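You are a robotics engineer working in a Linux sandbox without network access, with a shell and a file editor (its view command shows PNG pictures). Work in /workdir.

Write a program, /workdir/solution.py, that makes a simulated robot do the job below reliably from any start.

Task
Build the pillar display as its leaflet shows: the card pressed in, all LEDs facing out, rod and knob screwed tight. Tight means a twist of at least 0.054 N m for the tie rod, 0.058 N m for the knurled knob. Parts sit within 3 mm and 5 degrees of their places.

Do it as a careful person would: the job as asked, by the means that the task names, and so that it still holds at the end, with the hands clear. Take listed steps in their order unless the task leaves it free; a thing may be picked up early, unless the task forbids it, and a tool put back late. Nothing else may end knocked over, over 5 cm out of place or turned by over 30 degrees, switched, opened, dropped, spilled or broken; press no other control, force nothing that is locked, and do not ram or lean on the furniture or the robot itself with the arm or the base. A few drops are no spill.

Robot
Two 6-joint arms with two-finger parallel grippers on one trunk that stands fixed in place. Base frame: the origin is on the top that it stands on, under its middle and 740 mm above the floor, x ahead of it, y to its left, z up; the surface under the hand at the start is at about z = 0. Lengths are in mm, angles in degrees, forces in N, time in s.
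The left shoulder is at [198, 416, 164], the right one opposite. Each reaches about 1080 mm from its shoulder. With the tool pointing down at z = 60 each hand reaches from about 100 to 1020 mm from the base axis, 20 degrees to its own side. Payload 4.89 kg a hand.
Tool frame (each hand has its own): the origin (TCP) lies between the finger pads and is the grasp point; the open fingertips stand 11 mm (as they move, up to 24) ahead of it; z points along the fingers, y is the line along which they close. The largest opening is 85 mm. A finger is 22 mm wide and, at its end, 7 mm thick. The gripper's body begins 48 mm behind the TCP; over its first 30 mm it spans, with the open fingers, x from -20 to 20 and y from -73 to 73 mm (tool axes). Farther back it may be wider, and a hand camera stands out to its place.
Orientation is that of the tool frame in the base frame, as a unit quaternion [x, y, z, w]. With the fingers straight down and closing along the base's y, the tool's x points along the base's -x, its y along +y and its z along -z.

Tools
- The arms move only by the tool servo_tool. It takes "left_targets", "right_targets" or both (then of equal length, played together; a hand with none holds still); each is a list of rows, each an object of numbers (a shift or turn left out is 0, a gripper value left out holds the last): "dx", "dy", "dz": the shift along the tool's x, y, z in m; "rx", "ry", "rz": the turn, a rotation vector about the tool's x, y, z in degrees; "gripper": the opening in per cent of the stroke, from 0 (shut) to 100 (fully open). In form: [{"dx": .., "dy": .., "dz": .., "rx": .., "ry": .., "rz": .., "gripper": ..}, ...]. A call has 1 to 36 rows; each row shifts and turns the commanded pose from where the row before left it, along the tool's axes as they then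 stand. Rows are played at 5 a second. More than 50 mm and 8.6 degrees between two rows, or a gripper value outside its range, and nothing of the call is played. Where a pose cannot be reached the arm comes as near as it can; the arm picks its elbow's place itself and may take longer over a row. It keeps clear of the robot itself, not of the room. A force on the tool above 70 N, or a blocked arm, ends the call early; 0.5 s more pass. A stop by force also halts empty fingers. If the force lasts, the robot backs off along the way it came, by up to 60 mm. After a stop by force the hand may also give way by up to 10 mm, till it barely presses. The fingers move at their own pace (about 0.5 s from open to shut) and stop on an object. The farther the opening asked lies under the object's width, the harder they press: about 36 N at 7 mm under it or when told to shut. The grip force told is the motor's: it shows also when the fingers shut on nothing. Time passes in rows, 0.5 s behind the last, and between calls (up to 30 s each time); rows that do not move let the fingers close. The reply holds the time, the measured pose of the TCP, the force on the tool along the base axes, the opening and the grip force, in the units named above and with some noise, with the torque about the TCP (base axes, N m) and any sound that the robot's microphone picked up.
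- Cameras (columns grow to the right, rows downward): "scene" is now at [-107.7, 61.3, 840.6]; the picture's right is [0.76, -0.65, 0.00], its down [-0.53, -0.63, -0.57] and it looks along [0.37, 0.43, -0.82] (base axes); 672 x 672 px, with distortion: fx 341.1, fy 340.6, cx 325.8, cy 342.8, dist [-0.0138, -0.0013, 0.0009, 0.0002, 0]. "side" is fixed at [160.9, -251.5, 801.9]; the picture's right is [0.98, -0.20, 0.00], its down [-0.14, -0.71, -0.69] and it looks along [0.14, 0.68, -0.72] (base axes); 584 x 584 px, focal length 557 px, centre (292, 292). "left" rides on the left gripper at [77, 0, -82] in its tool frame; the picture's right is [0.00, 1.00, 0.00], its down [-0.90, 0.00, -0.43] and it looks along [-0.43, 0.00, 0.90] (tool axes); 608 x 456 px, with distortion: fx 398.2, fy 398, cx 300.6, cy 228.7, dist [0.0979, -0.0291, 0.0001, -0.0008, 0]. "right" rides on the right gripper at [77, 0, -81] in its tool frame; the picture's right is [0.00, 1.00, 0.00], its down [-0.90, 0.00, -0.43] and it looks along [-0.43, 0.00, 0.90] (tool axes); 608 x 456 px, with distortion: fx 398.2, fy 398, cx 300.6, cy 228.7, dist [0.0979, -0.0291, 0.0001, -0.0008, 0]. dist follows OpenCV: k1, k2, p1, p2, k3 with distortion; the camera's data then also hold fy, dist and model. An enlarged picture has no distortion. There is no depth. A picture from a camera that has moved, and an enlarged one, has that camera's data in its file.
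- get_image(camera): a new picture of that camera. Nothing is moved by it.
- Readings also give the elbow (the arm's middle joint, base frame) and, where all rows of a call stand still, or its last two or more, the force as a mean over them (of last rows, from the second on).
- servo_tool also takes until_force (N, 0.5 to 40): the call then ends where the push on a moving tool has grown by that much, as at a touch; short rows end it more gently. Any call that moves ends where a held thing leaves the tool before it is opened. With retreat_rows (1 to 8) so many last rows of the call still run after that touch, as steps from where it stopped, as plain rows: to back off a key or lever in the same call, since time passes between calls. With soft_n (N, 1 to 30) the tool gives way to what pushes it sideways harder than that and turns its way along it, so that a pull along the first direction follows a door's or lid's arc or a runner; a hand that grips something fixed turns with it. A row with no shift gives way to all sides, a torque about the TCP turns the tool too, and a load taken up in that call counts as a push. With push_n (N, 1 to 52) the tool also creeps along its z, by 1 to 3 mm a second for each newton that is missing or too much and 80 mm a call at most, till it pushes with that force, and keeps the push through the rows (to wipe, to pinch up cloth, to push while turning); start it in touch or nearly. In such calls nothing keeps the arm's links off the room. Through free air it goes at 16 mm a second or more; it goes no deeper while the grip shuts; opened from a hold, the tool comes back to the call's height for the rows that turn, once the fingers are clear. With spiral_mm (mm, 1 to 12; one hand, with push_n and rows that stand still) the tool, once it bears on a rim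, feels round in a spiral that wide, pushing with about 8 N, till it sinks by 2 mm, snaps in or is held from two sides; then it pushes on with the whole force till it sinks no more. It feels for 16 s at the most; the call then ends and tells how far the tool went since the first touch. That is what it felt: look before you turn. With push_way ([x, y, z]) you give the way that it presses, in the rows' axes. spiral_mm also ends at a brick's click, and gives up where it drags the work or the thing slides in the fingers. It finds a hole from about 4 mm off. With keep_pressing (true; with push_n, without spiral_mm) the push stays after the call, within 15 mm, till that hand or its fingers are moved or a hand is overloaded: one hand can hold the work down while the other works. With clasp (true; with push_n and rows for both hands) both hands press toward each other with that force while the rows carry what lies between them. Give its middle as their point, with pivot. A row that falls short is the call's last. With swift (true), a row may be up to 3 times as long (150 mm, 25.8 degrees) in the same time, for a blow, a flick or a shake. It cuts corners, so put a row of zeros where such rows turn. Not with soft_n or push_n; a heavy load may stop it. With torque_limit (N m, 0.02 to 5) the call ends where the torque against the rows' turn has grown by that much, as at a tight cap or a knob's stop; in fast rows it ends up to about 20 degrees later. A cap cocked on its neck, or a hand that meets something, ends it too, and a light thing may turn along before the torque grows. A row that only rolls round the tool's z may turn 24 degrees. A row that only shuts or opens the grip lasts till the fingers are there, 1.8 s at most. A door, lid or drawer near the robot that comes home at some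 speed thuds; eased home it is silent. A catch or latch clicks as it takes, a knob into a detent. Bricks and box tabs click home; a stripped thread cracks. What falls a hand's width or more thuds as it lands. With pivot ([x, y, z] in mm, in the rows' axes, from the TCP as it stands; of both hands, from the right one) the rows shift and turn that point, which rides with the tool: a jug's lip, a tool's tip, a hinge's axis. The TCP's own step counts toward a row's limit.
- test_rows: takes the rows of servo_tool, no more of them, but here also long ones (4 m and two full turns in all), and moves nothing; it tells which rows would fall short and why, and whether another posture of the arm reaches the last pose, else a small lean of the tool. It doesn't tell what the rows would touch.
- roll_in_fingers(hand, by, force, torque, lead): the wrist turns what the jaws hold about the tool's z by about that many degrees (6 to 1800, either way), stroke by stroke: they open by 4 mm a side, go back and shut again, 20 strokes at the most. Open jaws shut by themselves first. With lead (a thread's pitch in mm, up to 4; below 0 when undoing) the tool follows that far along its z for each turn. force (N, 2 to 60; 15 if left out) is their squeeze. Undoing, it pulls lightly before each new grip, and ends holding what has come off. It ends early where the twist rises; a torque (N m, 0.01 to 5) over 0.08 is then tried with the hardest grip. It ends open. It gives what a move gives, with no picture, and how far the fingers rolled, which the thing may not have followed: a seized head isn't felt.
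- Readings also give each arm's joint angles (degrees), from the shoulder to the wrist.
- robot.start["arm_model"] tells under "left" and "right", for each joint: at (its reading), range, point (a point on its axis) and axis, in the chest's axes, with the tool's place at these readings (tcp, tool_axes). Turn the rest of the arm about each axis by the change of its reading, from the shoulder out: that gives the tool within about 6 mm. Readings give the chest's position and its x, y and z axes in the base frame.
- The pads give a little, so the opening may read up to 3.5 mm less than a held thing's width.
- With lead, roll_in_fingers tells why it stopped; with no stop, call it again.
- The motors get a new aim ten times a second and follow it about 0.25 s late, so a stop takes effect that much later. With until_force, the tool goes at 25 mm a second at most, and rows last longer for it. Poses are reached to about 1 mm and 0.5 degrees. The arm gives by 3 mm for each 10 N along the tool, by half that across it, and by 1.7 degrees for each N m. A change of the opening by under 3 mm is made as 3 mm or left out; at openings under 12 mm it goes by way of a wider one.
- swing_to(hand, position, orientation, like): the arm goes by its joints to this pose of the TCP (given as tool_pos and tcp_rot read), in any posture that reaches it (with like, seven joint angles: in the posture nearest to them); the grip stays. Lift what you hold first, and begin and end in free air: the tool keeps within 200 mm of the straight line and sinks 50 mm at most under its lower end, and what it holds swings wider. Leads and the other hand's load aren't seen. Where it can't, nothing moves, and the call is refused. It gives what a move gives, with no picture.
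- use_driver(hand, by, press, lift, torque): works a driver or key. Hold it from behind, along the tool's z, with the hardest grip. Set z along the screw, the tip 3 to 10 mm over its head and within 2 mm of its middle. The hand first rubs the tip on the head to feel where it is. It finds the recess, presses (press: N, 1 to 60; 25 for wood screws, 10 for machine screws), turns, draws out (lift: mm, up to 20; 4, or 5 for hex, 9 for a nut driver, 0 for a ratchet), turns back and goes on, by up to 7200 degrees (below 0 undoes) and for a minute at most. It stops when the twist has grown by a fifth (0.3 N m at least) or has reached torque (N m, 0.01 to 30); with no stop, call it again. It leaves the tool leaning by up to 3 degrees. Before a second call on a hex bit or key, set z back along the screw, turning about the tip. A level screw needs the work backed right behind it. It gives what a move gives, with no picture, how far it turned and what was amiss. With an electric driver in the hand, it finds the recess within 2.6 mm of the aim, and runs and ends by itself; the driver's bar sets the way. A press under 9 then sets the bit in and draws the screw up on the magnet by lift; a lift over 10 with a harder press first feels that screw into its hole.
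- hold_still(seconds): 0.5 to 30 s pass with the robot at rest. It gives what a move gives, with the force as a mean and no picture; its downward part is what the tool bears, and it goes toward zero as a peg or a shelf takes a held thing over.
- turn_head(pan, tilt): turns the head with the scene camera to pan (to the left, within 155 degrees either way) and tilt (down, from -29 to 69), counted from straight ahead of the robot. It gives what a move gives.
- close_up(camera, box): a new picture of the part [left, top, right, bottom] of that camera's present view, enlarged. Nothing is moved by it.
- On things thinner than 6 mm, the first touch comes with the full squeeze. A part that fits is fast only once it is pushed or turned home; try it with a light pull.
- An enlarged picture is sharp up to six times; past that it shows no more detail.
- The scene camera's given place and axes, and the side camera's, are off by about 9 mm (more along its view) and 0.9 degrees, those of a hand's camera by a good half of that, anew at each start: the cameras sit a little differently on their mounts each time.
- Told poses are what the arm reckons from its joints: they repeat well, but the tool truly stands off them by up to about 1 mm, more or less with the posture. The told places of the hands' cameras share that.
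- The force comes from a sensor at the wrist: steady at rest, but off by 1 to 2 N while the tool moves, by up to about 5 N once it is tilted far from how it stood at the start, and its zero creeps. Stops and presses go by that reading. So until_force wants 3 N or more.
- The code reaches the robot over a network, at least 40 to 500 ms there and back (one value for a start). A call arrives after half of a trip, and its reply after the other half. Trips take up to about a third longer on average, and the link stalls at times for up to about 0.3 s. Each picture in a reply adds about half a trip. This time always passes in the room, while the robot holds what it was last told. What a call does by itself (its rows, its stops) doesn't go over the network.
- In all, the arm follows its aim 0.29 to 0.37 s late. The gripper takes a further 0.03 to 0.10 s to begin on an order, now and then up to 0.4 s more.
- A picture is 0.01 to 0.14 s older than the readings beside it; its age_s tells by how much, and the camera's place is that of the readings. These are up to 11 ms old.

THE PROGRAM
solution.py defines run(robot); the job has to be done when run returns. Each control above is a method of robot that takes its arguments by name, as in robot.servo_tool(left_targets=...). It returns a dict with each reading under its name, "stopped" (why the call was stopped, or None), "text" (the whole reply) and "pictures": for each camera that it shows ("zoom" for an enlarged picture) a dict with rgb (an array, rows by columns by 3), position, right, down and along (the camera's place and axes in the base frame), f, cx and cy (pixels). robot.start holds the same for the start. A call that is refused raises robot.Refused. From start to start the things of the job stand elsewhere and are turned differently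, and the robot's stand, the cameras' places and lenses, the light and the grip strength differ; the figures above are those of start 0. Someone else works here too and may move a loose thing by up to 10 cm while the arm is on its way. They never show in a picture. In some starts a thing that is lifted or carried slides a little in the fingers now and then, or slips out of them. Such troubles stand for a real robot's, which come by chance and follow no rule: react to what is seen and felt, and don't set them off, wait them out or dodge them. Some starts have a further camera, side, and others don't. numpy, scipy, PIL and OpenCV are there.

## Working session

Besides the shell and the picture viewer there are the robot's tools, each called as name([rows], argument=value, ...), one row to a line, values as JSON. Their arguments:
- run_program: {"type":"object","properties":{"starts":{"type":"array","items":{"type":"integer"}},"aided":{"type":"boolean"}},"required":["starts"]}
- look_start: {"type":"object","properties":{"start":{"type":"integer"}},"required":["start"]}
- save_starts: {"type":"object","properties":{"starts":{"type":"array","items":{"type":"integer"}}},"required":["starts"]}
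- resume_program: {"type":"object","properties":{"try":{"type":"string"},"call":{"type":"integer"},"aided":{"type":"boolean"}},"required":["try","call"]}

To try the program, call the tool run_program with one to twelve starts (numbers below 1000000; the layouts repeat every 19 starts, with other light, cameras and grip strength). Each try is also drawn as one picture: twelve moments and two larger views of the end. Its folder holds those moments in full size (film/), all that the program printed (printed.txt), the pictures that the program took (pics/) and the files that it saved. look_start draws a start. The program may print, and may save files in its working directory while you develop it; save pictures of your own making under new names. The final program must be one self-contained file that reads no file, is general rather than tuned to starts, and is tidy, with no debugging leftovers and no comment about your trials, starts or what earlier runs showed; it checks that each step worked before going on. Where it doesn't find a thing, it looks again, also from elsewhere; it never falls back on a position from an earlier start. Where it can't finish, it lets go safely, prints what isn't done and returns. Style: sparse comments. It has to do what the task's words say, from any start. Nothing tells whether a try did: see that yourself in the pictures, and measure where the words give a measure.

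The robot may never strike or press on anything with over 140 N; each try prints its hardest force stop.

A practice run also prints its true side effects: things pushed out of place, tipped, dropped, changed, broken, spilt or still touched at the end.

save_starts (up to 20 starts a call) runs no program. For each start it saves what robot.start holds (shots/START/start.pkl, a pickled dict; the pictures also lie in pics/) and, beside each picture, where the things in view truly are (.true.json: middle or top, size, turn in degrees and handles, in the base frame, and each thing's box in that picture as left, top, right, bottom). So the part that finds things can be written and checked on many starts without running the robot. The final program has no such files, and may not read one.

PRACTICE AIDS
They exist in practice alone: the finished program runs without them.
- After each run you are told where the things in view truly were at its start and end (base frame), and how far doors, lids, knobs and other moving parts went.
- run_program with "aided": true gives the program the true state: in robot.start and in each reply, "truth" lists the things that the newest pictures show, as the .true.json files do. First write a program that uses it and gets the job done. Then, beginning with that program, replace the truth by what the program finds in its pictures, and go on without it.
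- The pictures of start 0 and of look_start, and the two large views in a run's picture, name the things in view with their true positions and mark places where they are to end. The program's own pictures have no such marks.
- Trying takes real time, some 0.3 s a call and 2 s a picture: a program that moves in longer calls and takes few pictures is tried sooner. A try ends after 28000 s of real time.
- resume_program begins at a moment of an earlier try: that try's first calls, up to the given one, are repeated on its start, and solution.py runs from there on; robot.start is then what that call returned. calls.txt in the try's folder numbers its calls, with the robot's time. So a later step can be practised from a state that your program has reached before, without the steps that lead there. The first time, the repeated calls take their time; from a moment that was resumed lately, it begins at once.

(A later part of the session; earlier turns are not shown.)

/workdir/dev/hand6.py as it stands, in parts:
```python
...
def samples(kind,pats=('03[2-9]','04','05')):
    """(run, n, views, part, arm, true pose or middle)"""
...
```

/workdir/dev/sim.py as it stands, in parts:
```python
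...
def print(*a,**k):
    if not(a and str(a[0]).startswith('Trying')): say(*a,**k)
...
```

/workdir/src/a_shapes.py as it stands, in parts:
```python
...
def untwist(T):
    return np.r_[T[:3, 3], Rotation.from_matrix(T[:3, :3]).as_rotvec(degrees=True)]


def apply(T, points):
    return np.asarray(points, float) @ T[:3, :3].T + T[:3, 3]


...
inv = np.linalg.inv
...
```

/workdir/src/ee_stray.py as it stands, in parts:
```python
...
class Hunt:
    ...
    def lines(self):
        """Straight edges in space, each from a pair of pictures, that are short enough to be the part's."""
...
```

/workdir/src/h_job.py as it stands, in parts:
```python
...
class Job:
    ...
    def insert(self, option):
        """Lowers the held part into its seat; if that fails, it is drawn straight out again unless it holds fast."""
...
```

```bash
cd /workdir; cat dev/hand6.py; cat dev/lib.py; cat dev/show.py; sed -n 1,208p src/d_view.py
```

```text
import sys,re; sys.path.insert(0,'/workdir/dev')
from lib import *
WIDTH={'module':13.2,'post':14.7,'rod':12.1,'card':6.8,'knob':27.5}
BAD={('044_start100',n) for n in (60,61,97,98)}
def samples(kind,pats=('03[2-9]','04','05')):
    """(run, n, views, part, arm, true pose or middle)"""
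    for pat in pats:
      for d in sorted(glob.glob(f'/workdir/runs/{pat}*')):
        run=d.split('/')[-1]
        if not glob.glob(d+'/log.txt'): continue
        L=[l for l in open(d+'/log.txt') if l.split()[1:3]==['hand',kind]]
        for i,l in enumerate(L):
            w=l.split(); n=int(w[-1][1:])
            B=[np.array([float(x) for x in b.split()]) for b in re.findall(r'\[([^\]]*)\]',l)]
            try: v,th,ch,dd=shot(run+'/../'+run,n)
            except Exception as e: continue
            if not ch or not dd.get('extra') or 'opening' not in dd['extra']: continue
            part=ch[0]; arm=v.arm; arm.held=part; arm.opening=dd['extra']['opening']; arm.gripped=dd['extra']['gripped']
            views=[v]
            if w[3]=='2': views=[shot(run+'/../'+run,int(L[i-1].split()[-1][1:]))[0],v]
            if run<'035': part.attach(arm,part.T@inv(twist(B[0])))
            if run<'035': arm.gripped=WIDTH[kind]
            if run=='044_start100' and n in (63,100): continue
            T=part.T if (run,n) in BAD else part.T@twist(B[0])
            mid=part.shape.bounds.mean(0); true=apply(T,mid+(B[1] if 'TRUE [' in l else 0))
            yield run,n,views,part,arm,T,true,'TRUE [' in l
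if __name__=='__main__':
    for kind in sys.argv[1].split(','):
        N=0;t0=time.time()
        for run,n,views,part,arm,T,true,aided in samples(kind,*([sys.argv[2].split(',')] if len(sys.argv)>2 else [])):
            got=hanging(views,part,arm); N+=1
            e=(true-apply(got,part.shape.bounds.mean(0)))@got[:3,:3]
            if max(abs(e[0]),abs(e[2]))>2.5: print(run,n,kind,aided,'got',untwist(inv(part.T)@got),'err',e,'logged',untwist(inv(part.T)@T)[[0,2,4]],flush=True)
        print(kind,N,f'{(time.time()-t0)/max(N,1):.2f}s')
import sys,glob,pickle,time; sys.path.insert(0,'/workdir/dev')
exec(compile(''.join(open(p).read() for p in sorted(glob.glob('/workdir/src/*.py'))),'src','exec'))
from PIL import Image
Spy=lambda r:r
note=trace=errs=truth=lambda *a,**k:None
from mont import mont
np.set_printoptions(precision=2,suppress=True,linewidth=170)
def view(d,eye=None):
    v=View.__new__(View); v.rgb=d['rgb'].astype(np.float32); v.f=d['f']; v.centre=d['centre']; v.told=d['told']; v.arm=None; v.screens=d.get('screens',[]); v.tag=d['tag']; v.d=d
    if d.get('tool') is not None:
        v.tool=d['tool']; v.arm=Arm('left',(60,420)); v.arm.eye=d.get('eye',np.eye(4)) if eye is None else eye
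        if not v.screens: v.screens=[(v.tool,finger_boxes(85)+[[-2],[2]])]
    return v
def lines(v,E,img=None,col=(255,255,0),s=1,gain=1.3):
    im=cv2.resize(np.clip(v.rgb*gain,0,255).astype(np.uint8),None,fx=s,fy=s,interpolation=cv2.INTER_CUBIC) if img is None else img
    for a,b in np.clip((v.project(np.array(E,float).reshape(-1,3)).reshape(-1,2,2)+0.5)*s-0.5,-5000,5000):
        cv2.line(im,tuple((a*16).astype(int)),tuple((b*16).astype(int)),col,1,cv2.LINE_AA,4)
    return im
def old(name,h='left'):
    p=pickle.load(open(f'/workdir/runs/{name}.pkl','rb')); st=p.get('state')
    a=Arm(h,(60,420)); a.eye=twist(np.load('/workdir/dev/he4.npy')) if h=='left' else np.eye(4)
    a.T=shift(*st[h+'_tool_pos']); a.T[:3,:3]=Rotation.from_quat(st[h+'_tcp_rot']).as_matrix(); a.opening=st[h+'_gripper_width']
    return View(p,a)
def draw(m,img=None,s=1,gain=1.5,T=None):
    v=m.view; im=cv2.resize(np.clip(v.rgb*gain,0,255).astype(np.uint8),None,fx=s,fy=s,interpolation=cv2.INTER_CUBIC) if img is None else img
    for p,f in zip((m.pixels(m.x)+0.5)*s-0.5,m.fits):
        cv2.circle(im,tuple((p*16).astype(int)),16,(255,255,0) if f else (255,0,255),-1,cv2.LINE_AA,4)
    return im
def shot(run,n):
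    d=pickle.load(open(glob.glob(f'/workdir/runs/{run}*/dbg/{n:03d}_*.pkl')[0],'rb'))
    a=None
    if d['eye'] is not None: a=Arm('left',(60,420)); a.eye=d['eye']; a.T=d['told']@inv(MOUNT)
    v=View(d['rgb'],d['f'],d['centre'],d['told'],a,d['screens'],d['balls'])
    th=[Thing(k,T) for k,T,p in d['things']]
    for t,(k,T,p) in zip(th,d['things']):
        if p is not None: t.attach(a if p=='arm' else th[p],T)
    return v,th,[th[i] for i in d['chosen']],d
import sys,glob; sys.path.insert(0,'/workdir/dev')
from mont import mont
run=sys.argv[1]; fs=[glob.glob(f'/workdir/runs/{run}*/dbg/{int(n):03d}_*.jpg')[0] for n in sys.argv[2:]]
mont(fs,'/tmp/a.png',min(len(fs),3 if len(fs)>4 else 2),1.0 if len(fs)<=4 else 0.85)


# ---------------------------------------------------------------- pictures

MOUNT = shift(76.85, 0, -81.6) @ turn(y=-25.4) @ turn(z=90)
HAND_FOCAL, HAND_CENTRE, HAND_SIZE = 398.0, np.array([300.6, 228.7]), np.array([608.0, 456.0])


class View:
    """An undistorted picture with the pose of its camera, and the boxes and balls of the robot that hide things."""

    def __init__(self, rgb, f, centre, told, arm=None, screens=(), balls=np.zeros((0, 4))):
        self.rgb, self.f, self.centre, self.told = np.asarray(rgb, np.uint8), f, np.array(centre), told
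        self.arm, self.screens, self.balls = arm, list(screens), balls

    @property
    @lru_cache(8)
    def smooth(self):
        return cv2.GaussianBlur(np.float32(self.rgb), (0, 0), 0.8)

    @lru_cache(12)
    def tensor(self, blur):
        image = cv2.GaussianBlur(np.log(np.float32(self.rgb) + 15), (0, 0), blur)
        gx, gy = (cv2.Sobel(image, cv2.CV_32F, *d) * blur / 4 for d in ((1, 0), (0, 1)))
        return np.stack([(gx * gx).sum(2), 2 * (gx * gy).sum(2), (gy * gy).sum(2)], -1)

    @property
    def T(self):
        return self.told if self.arm is None else self.told @ self.arm.eye

    def pixels(self, points):
        """The pixels of points given in the camera's frame."""
        return points[..., :2] / np.maximum(points[..., 2:], 1) * self.f + self.centre

    def project(self, points):
        return self.pixels(apply(inv(self.T), points))

    def rays(self, uv):
        return np.concatenate([(uv - self.centre) / self.f, np.ones_like(uv[..., :1])], -1) @ self.T[:3, :3].T

    def inside(self, uv, margin=3):
        return ((uv >= margin) & (uv < np.array(self.rgb.shape[1::-1]) - 1 - margin)).all(-1)

    def visible(self, points, screens):
        """Which points are in the picture and not hidden by the boxes."""
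        eye, seen = self.T[:3, 3], self.inside(self.project(points), 5)
        rays, centres = (points - eye) / norm(points - eye)[:, None], self.balls[:, :3] - eye
        along = np.clip(rays @ centres.T, 0, norm(points - eye)[:, None])
        seen &= (norm(rays[:, None] * along[..., None] - centres) > self.balls[:, 3]).all(1)
        for T, boxes in screens + self.screens:
            p, e = apply(inv(T), points), apply(inv(T), eye)
            ray = (e - p) / norm(e - p)[:, None] + 1e-9
            a, b = ((boxes[:, None, 0] + 0.35 - p) / ray), ((boxes[:, None, 1] - 0.35 - p) / ray)
            enter, leave = np.minimum(a, b).max(-1), np.maximum(a, b).min(-1)
            seen &= ~((enter < leave) & (leave > 0) & (enter < norm(e - p))).any(0)
        return seen

    def sample(self, image, uv):
        uv = np.asarray(uv, np.float32)
        grid = uv.reshape(len(uv), -1, 2)
        values = np.concatenate([cv2.remap(image, part[..., 0], part[..., 1], cv2.INTER_LINEAR)
                                 for part in np.array_split(grid, len(grid) // 30000 + 1)])
        return values.reshape(uv.shape[:-1] + image.shape[2:])

    def strength(self, uv, normals, blur):
        """How clearly an edge with these normals shows at the pixels, from 0 to 1."""
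        xx, xy, yy = np.moveaxis(self.sample(self.tensor(round(4 * blur) / 4), uv), -1, 0)
        nx, ny = np.moveaxis(normals, -1, 0)
        across = np.sqrt(np.maximum(xx * nx * nx + xy * nx * ny + yy * ny * ny, 0))
        return across / (across + 2 * np.sqrt(np.maximum(xx + yy - across ** 2, 0)) + 0.08)

    def colour(self, points):
        return self.sample(self.smooth, self.project(points)) + 4


def edges_of(thing, eye):
    """A thing's edges in its own frame, with the outlines of its round pieces as seen from eye."""
    edges = list(thing.shape.edges)
    e = apply(inv(thing.T), eye)
    bearing, distance = math.atan2(e[1], e[0]), max(math.hypot(e[0], e[1]), 1e-6)
    for r, foot, top in thing.shape.rounds:
        half = math.acos(min(r / distance, 1))
        for z in (foot, top):
            facing = (e[2] > top) if z == top else (e[2] < foot)
            span = math.pi if facing else half
            angles = bearing + np.linspace(-span, span, 13 if facing else 7)
            rim = np.c_[r * np.cos(angles), r * np.sin(angles), np.full(len(angles), z)]
            edges += list(np.stack([rim[:-1], rim[1:]], 1)) if span > 0.1 else []
        for a in (bearing - half, bearing + half) if half > 0.1 else ():
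            edges.append([(r * math.cos(a), r * math.sin(a), z) for z in (foot, top)])
    return np.array(edges, float).reshape(-1, 2, 3)


class Match:
    """Lays the edges of some things, moved together about a frame, over those in a picture.

    With along, only the edges that run that way are used.
    """

    def __init__(self, view, things, frame, others=(), along=None):
        self.view, self.things, self.frame = view, things, frame
        self.x = np.zeros(6)
        points, tangents, owners = [], [], []
        for k, thing in enumerate(things):
            edges = apply(thing.T, edges_of(thing, view.T[:3, 3]))
            lengths = norm(np.diff(view.project(edges), axis=1)[:, 0])
            for (a, b), length in zip(edges, lengths):
                count = min(int(1.1 * math.sqrt(max(length - 2, 0))), 30)
                points += [a + (b - a) * (i + 0.75) / (count + 0.5) for i in range(count)]
                tangents += [(b - a) / norm(b - a)] * count
                owners += [k] * count
        points, tangents = np.reshape(points, (-1, 3)), np.reshape(tangents, (-1, 3))
        screens = [(t.T, t.shape.screens) for t in things] + [(t.T, t.shape.boxes + [[-1.5], [1.5]]) for t in others]
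        seen = view.visible(points, screens)
        if along is not None:
            seen &= np.abs(tangents @ along) > 0.7
        self.owners = np.array(owners, int)[seen]
        self.points = apply(inv(frame), points[seen])
        self.tangents = tangents[seen] @ frame[:3, :3]
        self.fits = np.zeros(len(self.points), bool)
        self.scale = view.f / np.median(norm(points - view.T[:3, 3])) if len(points) else 1.0

    @property
    def T(self):
        return self.frame @ twist(self.x)

    @property
    def change(self):
        """The motion, in the base frame, that takes the things to where they were seen."""
        return self.T @ inv(self.frame)

    def pixels(self, x, points=None):
        return self.view.project(apply(self.frame @ twist(x), self.points if points is None else points))

    def normals(self):
        t = self.pixels(self.x, self.points + 0.1 * self.tangents) - self.pixels(self.x)
        return t[:, ::-1] * (-1, 1) / np.maximum(norm(t), 1e-9)[:, None]

    def search(self, reach, step=1.2):
        """Tries every twist within reach, on a grid that moves the edges by step at a time."""
        if len(self.points) < 5:
            return self
        grid, moves, uv = [], [], self.pixels(self.x)
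        step = max(step * self.scale, 1.5)
        for axis in np.nonzero(reach)[0]:
            moves.append(self.pixels(self.x + np.eye(6)[axis]) - uv)
            count = min(math.ceil(reach[axis] * np.percentile(norm(moves[-1]), 80) / step), 14)
            grid.append(np.linspace(-reach[axis], reach[axis], 2 * count + 1))
        grid = np.array(list(itertools.product(*grid)))
        pick = slice(None, None, len(uv) // 250 + 1)
        tried = uv[pick] + np.einsum('ga,anj->gnj', grid, np.array(moves)[:, pick])
        score = self.view.strength(tried, self.normals()[pick], step / 2).mean(1)
        score *= 1 - 0.04 * ((grid / np.abs(grid).max(0)) ** 2).sum(1)
        self.x[np.nonzero(reach)[0]] += grid[score.argmax()]
        return self

    def find_edges(self, reach):
        """For each point, the best edge across it within reach (pixels)."""
        uv, n = self.pixels(self.x), self.normals()
        across, along = np.arange(-math.ceil(reach) - 1.5, math.ceil(reach) + 1.6, 0.5), np.arange(-2, 3)
        grid = uv[:, None, None] + n[:, None, None] * across[:, None, None] \
            + (n[:, ::-1] * (1, -1))[:, None, None] * along[:, None]
        profile = self.view.sample(self.view.smooth, grid).mean(2)
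        slope = norm(profile[:, 3:] - profile[:, :-3]) / 1.5
        across = (across[3:] + across[:-3])[1:-1] / 2
        middle = slope[:, 1:-1]
        peaks = (middle >= slope[:, :-2]) & (middle > slope[:, 2:]) & (middle > 1.8)
        score = peaks * middle * np.exp(-0.5 * (across / (0.7 * reach)) ** 2)
        k, rows = score.argmax(1), np.arange(len(uv))
        a, b, c = slope[rows, k], slope[rows, k + 1], slope[rows, k + 2]
        self.targets = uv + n * (across[k] + 0.25 * np.clip((a - c) / (a - 2 * b + c - 1e-9), -1, 1))[:, None]
        self.across, self.found = n, (score.max(1) > 0) & self.view.inside(uv, 4)

    def errors(self, uv):
        return ((uv - self.targets) * self.across).sum(1)

    def refine(self, sigma, reaches=(1.8, 1.0, 0.6)):
        refine([self], sigma, reaches)
        return self

    def support(self, thing=None):
        """The share of the visible edge that the picture bears out."""
        fits = self.fits if thing is None else self.fits[self.owners == self.things.index(thing)]
        return fits.sum() / (len(fits) + 4)

    def weaker_support(self):
        """The same for the edges along x or those along y, whichever fit worse."""
        return min((self.fits[along].sum() + 3) / (along.sum() + 6) for along in np.abs(self.tangents.T[:2]) > 0.7)


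def refine(matches, sigma, reaches=(1.8, 1.0, 0.6)):
    """Least squares over the twist that the matches share; sigma is how far each of its parts is thought to be off."""
    matches, sigma = [m for m in matches if len(m.points) >= 5], np.array(sigma, float)
    free = np.eye(6)[sigma > 0]
    for reach, least in zip(reaches, np.linspace(3, 1.5, len(reaches))):
        spans = [max(reach * m.scale, least) for m in matches]
        for m, span in zip(matches, spans):
            m.find_edges(span)

        def residuals(v):
            e = np.concatenate([4 * m.errors(m.pixels(v @ free))[m.found] / span for m, span in zip(matches, spans)])
            return np.r_[np.sign(e) * np.sqrt(np.log1p(e ** 2) / 3), v / sigma[sigma > 0]]
        if matches and len(free):
            x = least_squares(residuals, free @ matches[0].x, method='lm').x @ free
            for m in matches:
                m.x = x.copy()
    for m in matches:
        m.fits = m.found & (np.abs(m.errors(m.pixels(m.x))) < max(0.8, m.things[0].shape.rough * m.scale))
```

```bash
cd /workdir; grep -v " spot \| cal \| orient " runs/054_start131/log.txt | grep -n "hand card\|trouble\|choose\| card " | cut -c1-200 | head -150 | awk 'NR<=20 || /hand|trouble|choose/' | head -70; python3 dev/show.py 054_start131 17 18 21 24 27 30; sed -n 1,258p src/a_shapes.py | grep -n "card\|SAG\|PAD" 
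```

```text
7:117 trouble the rack stands otherwise than it was thought to
12:125 choose card left 2.9 base [ 0. 17. 36.] 7 22
14:140 pin card 0.00 [ 0.27  1.05 -0.19  0.33  0.01  0.06]  n=134 s=0.83 [ 0.27  0.91 -0.19  0.33  0.01  0.06] #10
15:146 seize card False 7.2 [ 0.25  0.8  -0.51 -0.14 -0.1  -0.04] [-2.12  0.91  0.28]
16:148 hand card 1 [ 0.13 -0.01  0.61  0.   -0.1   0.  ]  n=96 s=0.00 [0. 0. 0. 0. 0. 0.] #11
18:155 hand card 1 [-0.36  0.03 -6.88  0.    0.47  0.  ]  n=93 s=0.00 [0. 0. 0. 0. 0. 0.] #13
19:157 hand card 2 [-1.24  0.03 -6.35  0.    1.24  0.  ]  n=93 s=0.00 [0. 0. 0. 0. 0. 0.] #14
20:163 over card [0 0] [ 0.32 -0.29 11.45 -0.08  0.11 -0.11]
21:166 touch card True [ 1.06 -0.09  6.85 -0.08  0.11 -0.11] [ 0.2 -0.5  0.2] 
23:168 card 15 6.4 None [-0.3  0.  -0.5]
25:173 over card [1.8 0. ] [-0.34  0.18 10.01  0.28 -0.52  0.01]
26:176 touch card True [ 2.07 -0.27  6.02  0.34 -0.36 -0.04] [ 0.2 -0.9  0.2] 
27:177 card 15 5.9 None [ 0.  -0.2 -0.5]
29:183 over card [-1.8  0. ] [-0.15 -0.63 10.04  0.1  -0.08 -0.11]
30:185 touch card True [-1.6  -0.07  5.94  0.2  -0.03 -0.16] [ 0.4 -0.4  0. ] 
31:187 card 15 5.9 None [ 0.4 -0.6  0.4]
33:192 over card [-0.9  1.6] [-0.21  0.02  9.44  0.2  -0.03 -0.16]
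34:196 touch card True [-0.77  1.07  5.34  0.1  -0.06 -0.14] [ 0.1 -1.1  0. ] 
35:197 card 15 5.2 None [-0.3 -0.7  0.4]
37:203 over card [-0.9 -1.6] [ 0.05  0.71  9.84  0.19 -0.07  0.35]
46:225 trouble the card has slid in the fingers
48:231 hand card 1 [ 1.04 -0.01  1.33 -0.   -1.09 -0.  ]  n=86 s=0.00 [0. 0. 0. 0. 0. 0.] #17
49:234 hand card 2 [ 0.86 -0.01  1.06 -0.   -0.7   0.  ]  n=86 s=0.00 [0. 0. 0. 0. 0. 0.] #18
85:335 trouble the card does not go in
87:338 hand card 1 [ 0.49 -0.   -0.24 -0.   -0.48  0.  ]  n=87 s=0.00 [0. 0. 0. 0. 0. 0.] #21
123:441 trouble the card does not go in
125:444 hand card 1 [ 0.27 -0.01  0.71 -0.   -0.4   0.  ]  n=86 s=0.00 [0. 0. 0. 0. 0. 0.] #24
161:544 trouble the card does not go in
163:547 hand card 1 [-0.64 -0.01  1.16  0.    0.43  0.  ]  n=89 s=0.00 [0. 0. 0. 0. 0. 0.] #27
1:"""Builds the pillar display: card, tie rod, four posts, four LED modules, cap and knob.
142:    'card': Shape(
160:    'card': [shift(0, 17, 35.5)],
168:STROKE = {'card': 6.5, 'rod': 7.5, 'post': 20, 'module': 121, 'cap': 35, 'knob': 9}
170:TURNS = {'card': (0,), 'post': range(0, 360, 90), 'module': (0,), 'cap': range(0, 360, 90),
172:ORDER = ('card', 'rod') + ('post',) * 4 + ('module',) * 4 + ('cap', 'knob')
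238:    parts = [Thing('card', shift(55, 32, 4), holder), Thing('rod', shift(54, -33, 4), holder)]
```

View /tmp/a.png

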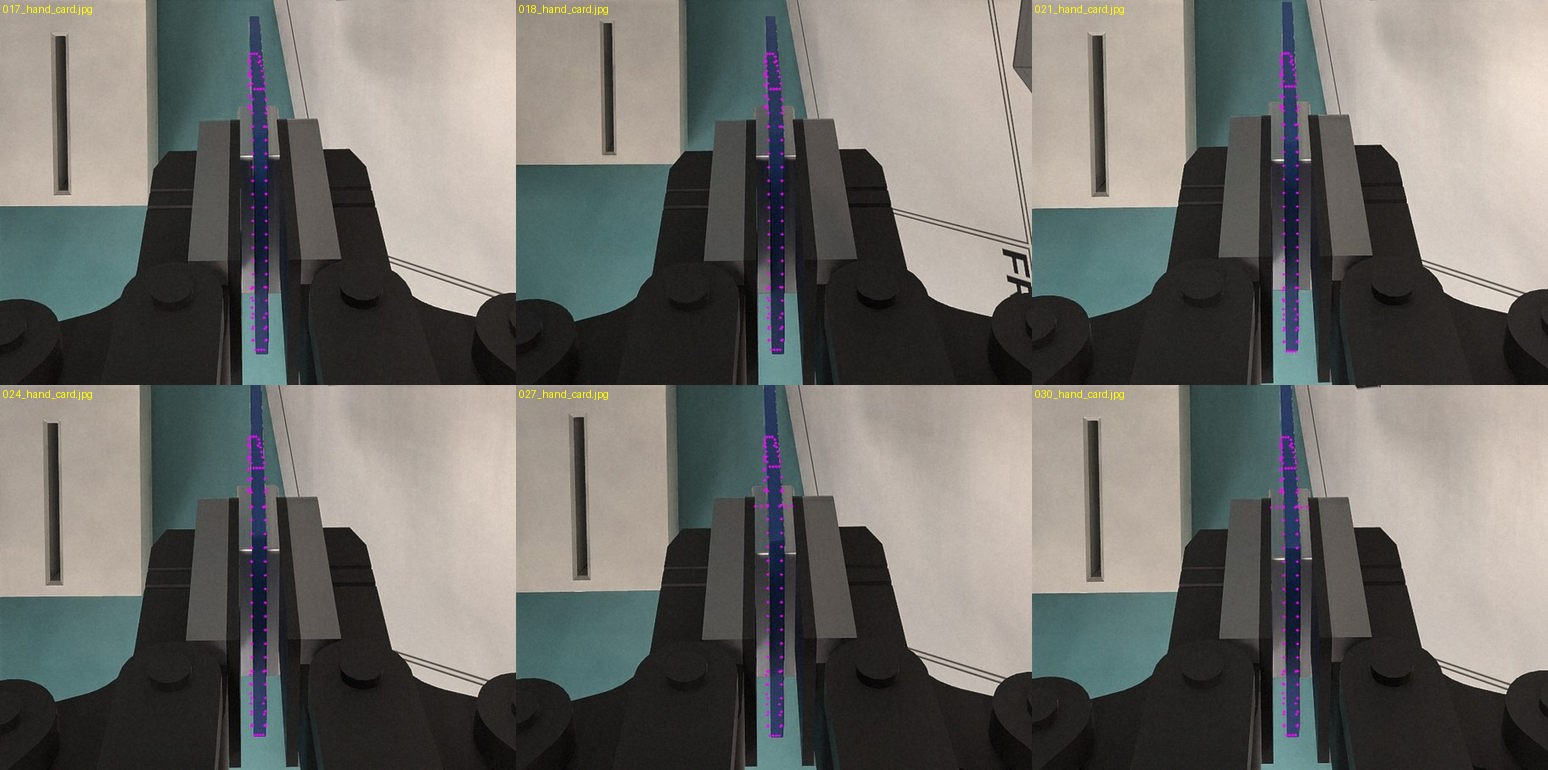

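```bash
cd /workdir; sed -n 95,258p src/a_shapes.py; grep -n "SAG\|^PAD\|def fingertip" -A0 src/*.py; grep -n "def colours" -A22 src/e_find.py; python3 dev/show.py 054_start131 11 13 14 33 34 36
```

```text
    c = [(x + i * hx, y + j * hy, z) for i, j in ((-1, -1), (1, -1), (1, 1), (-1, 1))]
    return [(c[k], c[(k + 1) % 4]) for k in range(4)]


def uprights(hx, hy, z0, z1, y=0.0):
    return [((i * hx, y + j * hy, z0), (i * hx, y + j * hy, z1)) for i in (-1, 1) for j in (-1, 1)]


def circle(r, z):
    c = [(r * math.cos(a), r * math.sin(a), z) for a in np.linspace(0, 2 * math.pi, 9)]
    return list(zip(c, c[1:]))


def cross(z, outer, groove, core):
    """The section of a corner post."""
    quarter = [(core, groove), (outer, groove), (outer, outer), (groove, outer), (groove, core)]
    c = [tuple(p) for a in range(0, 360, 90) for p in apply(flat(0, 0, a, z), np.c_[quarter, np.zeros(5)])]
    return list(zip(c, c[1:] + c[:1]))


def slab(hx, hy, z0, z1, y=0.0):
    return outline(hx, hy, z0, y=y) + uprights(hx, hy, z0, z1, y=y) + outline(hx, hy, z1, y=y)


class Shape:
    """Boxes, round pieces (radius, foot, top), the edges that show in pictures and how rough these are."""

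    def __init__(self, boxes=(), rounds=(), edges=(), rough=0.3):
        self.boxes = np.array(list(boxes) + [box(r, r, a, b) for r, a, b in rounds])
        self.screens = np.array(list(boxes) + [box(0.7 * r, 0.7 * r, a, b) for r, a, b in rounds])
        self.rounds, self.rough = rounds, rough
        self.edges = np.array(edges, float).reshape(-1, 2, 3)
        self.bounds = np.array([self.boxes[:, 0].min(0), self.boxes[:, 1].max(0)])
        self.height = self.bounds[1, 2]


CORNERS = ((1, 1), (-1, 1), (-1, -1), (1, -1))
POST_HOLES = ((0, -32), (0, 32), (-55, -32), (-55, 32))
RACK_SLOTS = (-81, -27, 27, 81)

SHAPES = {
    'base': Shape(
        [box(65, 65, 0, 34), box(20.1, 4.5, 34, 42, y=17)],
        edges=outline(65, 65, 34) + outline(20.1, 4.5, 42, y=17)
        + [e for i, j in CORNERS for e in outline(8.95, 8.95, 34, 37.5 * i, 37.5 * j)]),
    'holder': Shape([box(80, 55, 0, 28)], edges=outline(80, 55, 28) + outline(80, 55, 0)),
    'rack': Shape([box(50, 105, 0, 28)], edges=outline(50, 105, 28) + outline(50, 105, 0)),
    'card': Shape(
        [box(20, 1, 7, 59), box(16, 1, 0, 7), box(13, 3.5, 34, 52)],
        edges=slab(20, 1, 7, 59) + outline(16, 1, 0) + slab(13, 3.5, 34, 52)),
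    'rod': Shape(rounds=[(5.95, 7.1, 123), (3, 125.2, 155.5), (2.1, 155.5, 157.1), (3, 0, 6)]),
    'post': Shape(
        [box(7.5, 7.5, 0, 141)],
        edges=uprights(7.5, 7.5, 2, 139) + cross(141, 6.65, 3, 3.55) + cross(1.4, 7.5, 2.1, 3.55)),
    'module': Shape(
        [box(29.4, 2.5, 0, 120, y=-4), box(33, 1.5, 1.3, 118.7), box(24.5, 2.5, 2, 118, y=4)],
        edges=slab(29.4, 2.5, 0, 120, y=-4) + slab(33, 1.5, 1.3, 118.7)[:8] + outline(32.4, 0.8, 120)[1::2]
        + slab(24.5, 2.5, 2, 118, y=4)),
    'cap': Shape(
        [box(49.5, 49.5, 0, 12), box(17, 17, 12, 26)],
        edges=slab(49.5, 49.5, 0, 12) + outline(17, 17, 26) + circle(3.4, 26)),
    'knob': Shape(rounds=[(13.6, 0, 17)], rough=0.6),
}

SEATS = {
    'card': [shift(0, 17, 35.5)],
    'rod': [shift(z=26.5)],
    'post': [shift(37.5 * i, 37.5 * j, 14) for i, j in CORNERS],
    'module': [turn(z=a) @ shift(0, -37.5, 34) for a in (0, 90, 180, 270)],
    'cap': [shift(z=148.5)],
    'knob': [shift(z=174.5)],
}
# How far above its seat a part meets the mouth that takes it.
STROKE = {'card': 6.5, 'rod': 7.5, 'post': 20, 'module': 121, 'cap': 35, 'knob': 9}
# Turns about its own axis that leave a part the same.
TURNS = {'card': (0,), 'post': range(0, 360, 90), 'module': (0,), 'cap': range(0, 360, 90),
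         'rod': range(0, 360, 45), 'knob': range(0, 360, 45)}
ORDER = ('card', 'rod') + ('post',) * 4 + ('module',) * 4 + ('cap', 'knob')


class Thing:
    """A thing that lies on the table (no parent) or rides on another thing or in a hand."""

    def __init__(self, kind, local, parent=None):
        self.kind, self.local, self.parent = kind, local, parent
        self.shape = SHAPES[kind]
        self.home = None if parent is None else (parent, local)
        self.views, self.sunk = [], 0  # of a stray part: the pictures that show it, and how deep it may stick

    @property
    def T(self):
        return self.local if self.parent is None else self.parent.T @ self.local

    def attach(self, parent, T):
        self.parent = parent
        self.local = T if parent is None else inv(parent.T) @ T

    @property
    def astray(self):
        return self.parent is None and bool(self.views)

    @property
    def upright(self):
        return self.T[2, 2] > 0.85

    @property
    def solid(self):
        return self.T, self.shape.boxes

    def corners(self):
        return apply(self.T, lattice(*self.shape.bounds.T))

    def drawn(self, G, distance):
        """The tool's pose in a grasp G, drawn back along an upright part, or else upward along the pads."""
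        y = (self.T @ G)[:3, 1]
        return shift(*distance * (self.T[:3, 2] if self.upright else (UP - y[2] * y) / (1 - y[2] ** 2))) @ self.T @ G


def end_for_end(part):
    return shift(z=part.shape.height) @ turn(y=180)


def lying(part):
    """The poses in which a part lies flat on the table, with its middle over the origin."""
    high = part.shape.bounds[1]
    return [shift(z=high[1]) @ turn(x=90) @ turn(z=a) @ shift(z=-high[2] / 2)
            for a in range(0, 360, 90 if high[0] == high[1] else 180)]


def misfit(part, T):
    """How far a part's outermost points are from where they would be at pose T."""
    points = lattice(*part.shape.bounds.T) * ((0, 0, 1) if part.shape.rounds else 1)
    return norm(apply(part.T, points) - apply(T, points)).max()


def laid_flat(part, T):
    """The pose nearest to T in which a part lies flat on the table."""
    place = flat(*apply(T, (0, 0, part.shape.height / 2))[:2], math.degrees(math.atan2(T[0, 2], -T[1, 2])))
    return min((place @ rest for rest in lying(part)), key=lambda rest: gap(rest, T)[1])


def stock(holder, rack):
    """The parts as they come, standing in the two holders."""
    parts = [Thing('card', shift(55, 32, 4), holder), Thing('rod', shift(54, -33, 4), holder)]
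    parts += [Thing('post', shift(x, y, 4), holder) for x, y in POST_HOLES]
    return parts + [Thing('module', shift(0, y, 4), rack) for y in RACK_SLOTS]


def box_distances(points, T, boxes):
    """Signed distance from each point to the nearest of the boxes at pose T."""
    p = (points - T[:3, 3]) @ T[:3, :3]
    best = np.inf
    for low, high in boxes:
        d = np.abs(p - (low + high) / 2) - (high - low) / 2
        best = np.minimum(best, norm(np.maximum(d, 0)) + np.minimum(d.max(-1), 0))
    return best


def fill(low, high, largest):
    """Balls (x, y, z, radius) that fill a box."""
    low, high = np.minimum(low, high), np.maximum(low, high)
    r = min((high - low).min() / 2, largest)
    axes = [np.linspace(a + r, b - r, math.ceil((b - a - 2 * r) / (1.5 * r) - 1e-6) + 1) for a, b in zip(low, high)]
    return np.array([(*p, r) for p in itertools.product(*axes)])
src/b_arm.py:5:PAD = 12.0  # a grasp's point lies this far ahead of the TCP
src/b_arm.py:6:SAG = 24.0  # how far a part may slide in the fingers and still be held
src/b_arm.py:7:HOVER = SAG + 8
--
src/b_arm.py:13:def fingertip(opening):
--
src/b_arm.py:40:def part_balls(shape, T, sag=SAG):
--
src/f_rig.py:131:    def load(self, arm, sag=SAG):
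--
src/f_rig.py:145:    def way_up(self, arm, T, sag=SAG):
--
src/g_sight.py:298:            views.append(self.rig.picture(arm, np.concatenate([part.corners(), part.corners() - SAG * UP]), 20))
--
src/h_job.py:302:        arm.gripped, arm.slid = arm.opening, SAG
18:def colours(view):
19-    """How far each pixel is the teal mat, or something of another colour that stands on it."""
20-    r, g, b = np.log(cv2.GaussianBlur(np.float32(view.rgb), (0, 0), 0.9) + 4).transpose(2, 0, 1)
21-    warm, blue = r - g, b - g
22-    teal = (warm < -0.22) & (np.abs(blue + 0.03) < 0.13)
23-    warm, blue = (c - (np.median(c[teal]) if teal.mean() > 0.02 else d) for c, d in ((warm, -0.35), (blue, 0)))
24-    mat = (1 - ramp(warm, 0.1, 0.24)) * (1 - ramp(np.abs(blue), 0.09, 0.18)) * ramp(warm, -0.5, -0.3)
25-    sums = cv2.resize(np.dstack([mat * g, mat]), None, fx=0.125, fy=0.125, interpolation=cv2.INTER_AREA)
26-    sums = cv2.resize(cv2.GaussianBlur(sums, (0, 0), 5) + 1e-3 * sums.mean((0, 1)), g.shape[::-1])
27-    bright = g - sums[..., 0] / (sums[..., 1] + 1e-9)
28-    red = ramp(warm, 0.65, 0.95)
29-    grey = (1 - mat) * (1 - red) * ramp(warm, 0, 0.15)
30-    found = {'mat': mat, 'red': red, 'dark': grey * ramp(bright, 0, -0.25), 'light': grey * ramp(bright, -0.3, -0.05),
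31-             'blue': ramp(blue, 0.12, 0.3), 'green': ramp(blue, -0.1, -0.25) * ramp(warm, 0.4, 0.25),
32-             'brass': ramp(blue, -0.3, -0.5) * ramp(warm, 0.25, 0.4)}
33-    found['grey'] = grey * (1 - found['green']) * (1 - found['blue']) * (1 - found['brass'])
34-    return {name: np.float32(image) for name, image in found.items()}
35-
36-
37-class Plan:
38-    """A picture redrawn as seen from above, true for what lies at height z."""
39-
40-    def __init__(self, view, z, region, cell=CELL):
```

View /tmp/a.png

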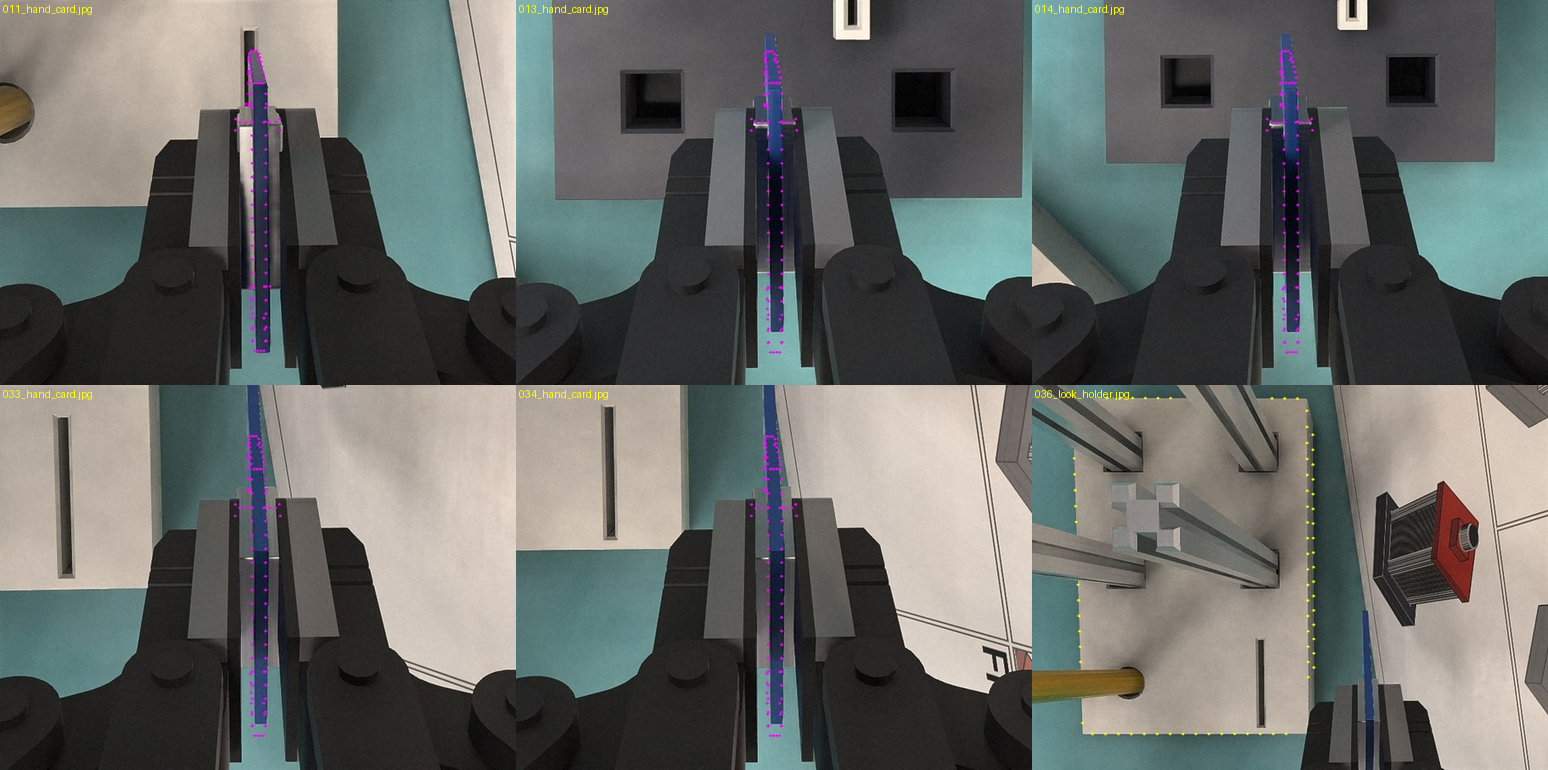

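```bash
cd /workdir; export OMP_NUM_THREADS=1 OPENBLAS_NUM_THREADS=1; cat > /tmp/c1.py <<'E'
import sys; sys.path.insert(0,'/workdir/dev')
from hand6 import *
ims=[]
for run,n,views,part,arm,T,true,aided in samples('card',('054_start131','050_start105')):
    print(run,n,len(views),untwist(inv(part.T)@T),arm.opening,arm.gripped, views[-1].rgb.shape, views[-1].f)
    if (run[-3:],n) in (('131',11),('131',14),('131',18),('131',24)) or run.endswith('105'):
        v=views[-1]
        im=lines(v,apply(T,part.shape.edges),s=1)
        w=im.shape[1]; im=im[:, w//2-110:w//2+110]
        raw=np.clip(v.rgb*1.5,0,255).astype(np.uint8)[:, w//2-110:w//2+110]
        cv2.putText(raw,f'{run[-3:]} {n}',(3,14),0,0.5,(255,255,0))
        ims.append(cv2.resize(np.c_[raw.transpose(0,2,1),im.transpose(0,2,1)].transpose(0,2,1),(440,456)))
while len(ims)%4: ims.append(ims[0]*0)
Image.fromarray(np.vstack([np.hstack(ims[i:i+4]) for i in range(0,len(ims),4)][:3])).save('/tmp/a.png')
E
python3 /tmp/c1.py
```

```text
054_start131 11 1 [ 0.13 -0.01  0.61 -0.   -0.1  -0.  ] 7.2 7.2 (454, 608, 3) 936.9
054_start131 13 1 [-0.36  0.03 -6.88  0.    0.47 -0.  ] 6.9 7.2 (454, 608, 3) 936.9
054_start131 14 2 [-1.24  0.03 -6.35  0.    1.24  0.  ] 6.9 7.2 (454, 608, 3) 936.9
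054_start131 17 1 [ 1.04 -0.01  1.33  0.   -1.09  0.  ] 6.9 6.9 (454, 608, 3) 962.3
054_start131 18 2 [ 0.86 -0.01  1.06 -0.   -0.7   0.  ] 6.9 6.9 (454, 608, 3) 962.3
054_start131 21 1 [ 0.49 -0.   -0.24 -0.   -0.48  0.  ] 6.9 6.9 (454, 608, 3) 966.0
054_start131 24 1 [ 0.27 -0.01  0.71 -0.   -0.4   0.  ] 6.9 6.9 (454, 608, 3) 973.6
054_start131 27 1 [-0.64 -0.01  1.16  0.    0.43  0.  ] 6.9 6.9 (454, 608, 3) 973.3
054_start131 30 1 [-0.58 -0.01  1.06 -0.    0.4  -0.  ] 6.9 6.9 (454, 608, 3) 958.5
054_start131 33 1 [ 0.35 -0.01 -3.87  0.   -0.41 -0.  ] 6.9 6.9 (454, 608, 3) 951.0
054_start131 34 2 [ 0.46 -0.01 -3.89  0.   -0.56 -0.  ] 6.9 6.9 (454, 608, 3) 951.0
054_start131 37 1 [-0.4  0.  -0.1  0.   0.5  0. ] 6.9 6.9 (454, 608, 3) 981.4
054_start131 49 1 [ 0.36  0.   -1.73  0.   -0.08 -0.  ] 7.2 7.2 (454, 608, 3) 916.6
054_start131 50 2 [ 0.33  0.   -1.46  0.    0.06 -0.  ] 7.2 7.2 (454, 608, 3) 916.6
050_start105 14 1 [-0.57  0.01 -0.23  0.    0.51  0.  ] 7.3 7.3 (454, 608, 3) 621.4
050_start105 16 1 [ 0.21 -0.    0.06  0.   -0.54 -0.  ] 6.9 7.3 (454, 608, 3) 623.4
050_start105 19 1 [ 3.71  0.    2.61 -0.   -5.34  0.  ] 6.9 6.9 (454, 608, 3) 621.4
050_start105 20 2 [ 0.3   0.   -0.16 -0.   -0.7  -0.  ] 6.9 6.9 (454, 608, 3) 621.4
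050_start105 25 1 [-1.79 -0.03  5.14  0.    2.51 -0.  ] 7.3 7.3 (454, 608, 3) 625.5
050_start105 26 2 [-1.73 -0.03  5.29  0.    2.62 -0.  ] 6.9 7.3 (454, 608, 3) 625.5
050_start105 28 1 [ 0.08  0.   -1.2   0.   -0.08  0.  ] 6.9 6.9 (454, 608, 3) 614.2
050_start105 31 1 [-2.44 -0.06  5.43  0.    3.72  0.  ] 7.3 6.9 (454, 608, 3) 617.9
050_start105 32 2 [ 1.08 -0.06  3.44 -0.   -1.45 -0.  ] 7.3 6.9 (454, 608, 3) 617.9
050_start105 37 1 [ 1.17 -0.08  6.07 -0.   -1.36  0.  ] 6.9 7.3 (454, 608, 3) 623.3
050_start105 38 2 [ 1.   -0.08  6.27 -0.   -1.08  0.  ] 6.9 7.3 (454, 608, 3) 623.3
050_start105 40 1 [ 1.14  0.    4.38  0.   -1.94 -0.  ] 6.9 6.9 (454, 608, 3) 600.1
050_start105 41 2 [ 1.14  0.    4.38  0.   -1.94  0.  ] 6.9 6.9 (454, 608, 3) 600.1
050_start105 44 1 [-1.8   0.   -1.29  0.    2.78 -0.  ] 7.3 6.9 (454, 608, 3) 583.9
050_start105 45 2 [-0.47  0.   -2.12  0.    0.53  0.  ] 7.3 6.9 (454, 608, 3) 583.9
050_start105 50 1 [ 0.   -0.25  0.   -0.    0.   -0.  ] 39.9 39.9 (454, 608, 3) 807.1
050_start105 56 1 [-0.  -0.   0.3  0.   0.   0. ] 39.9 39.9 (454, 608, 3) 717.4
```

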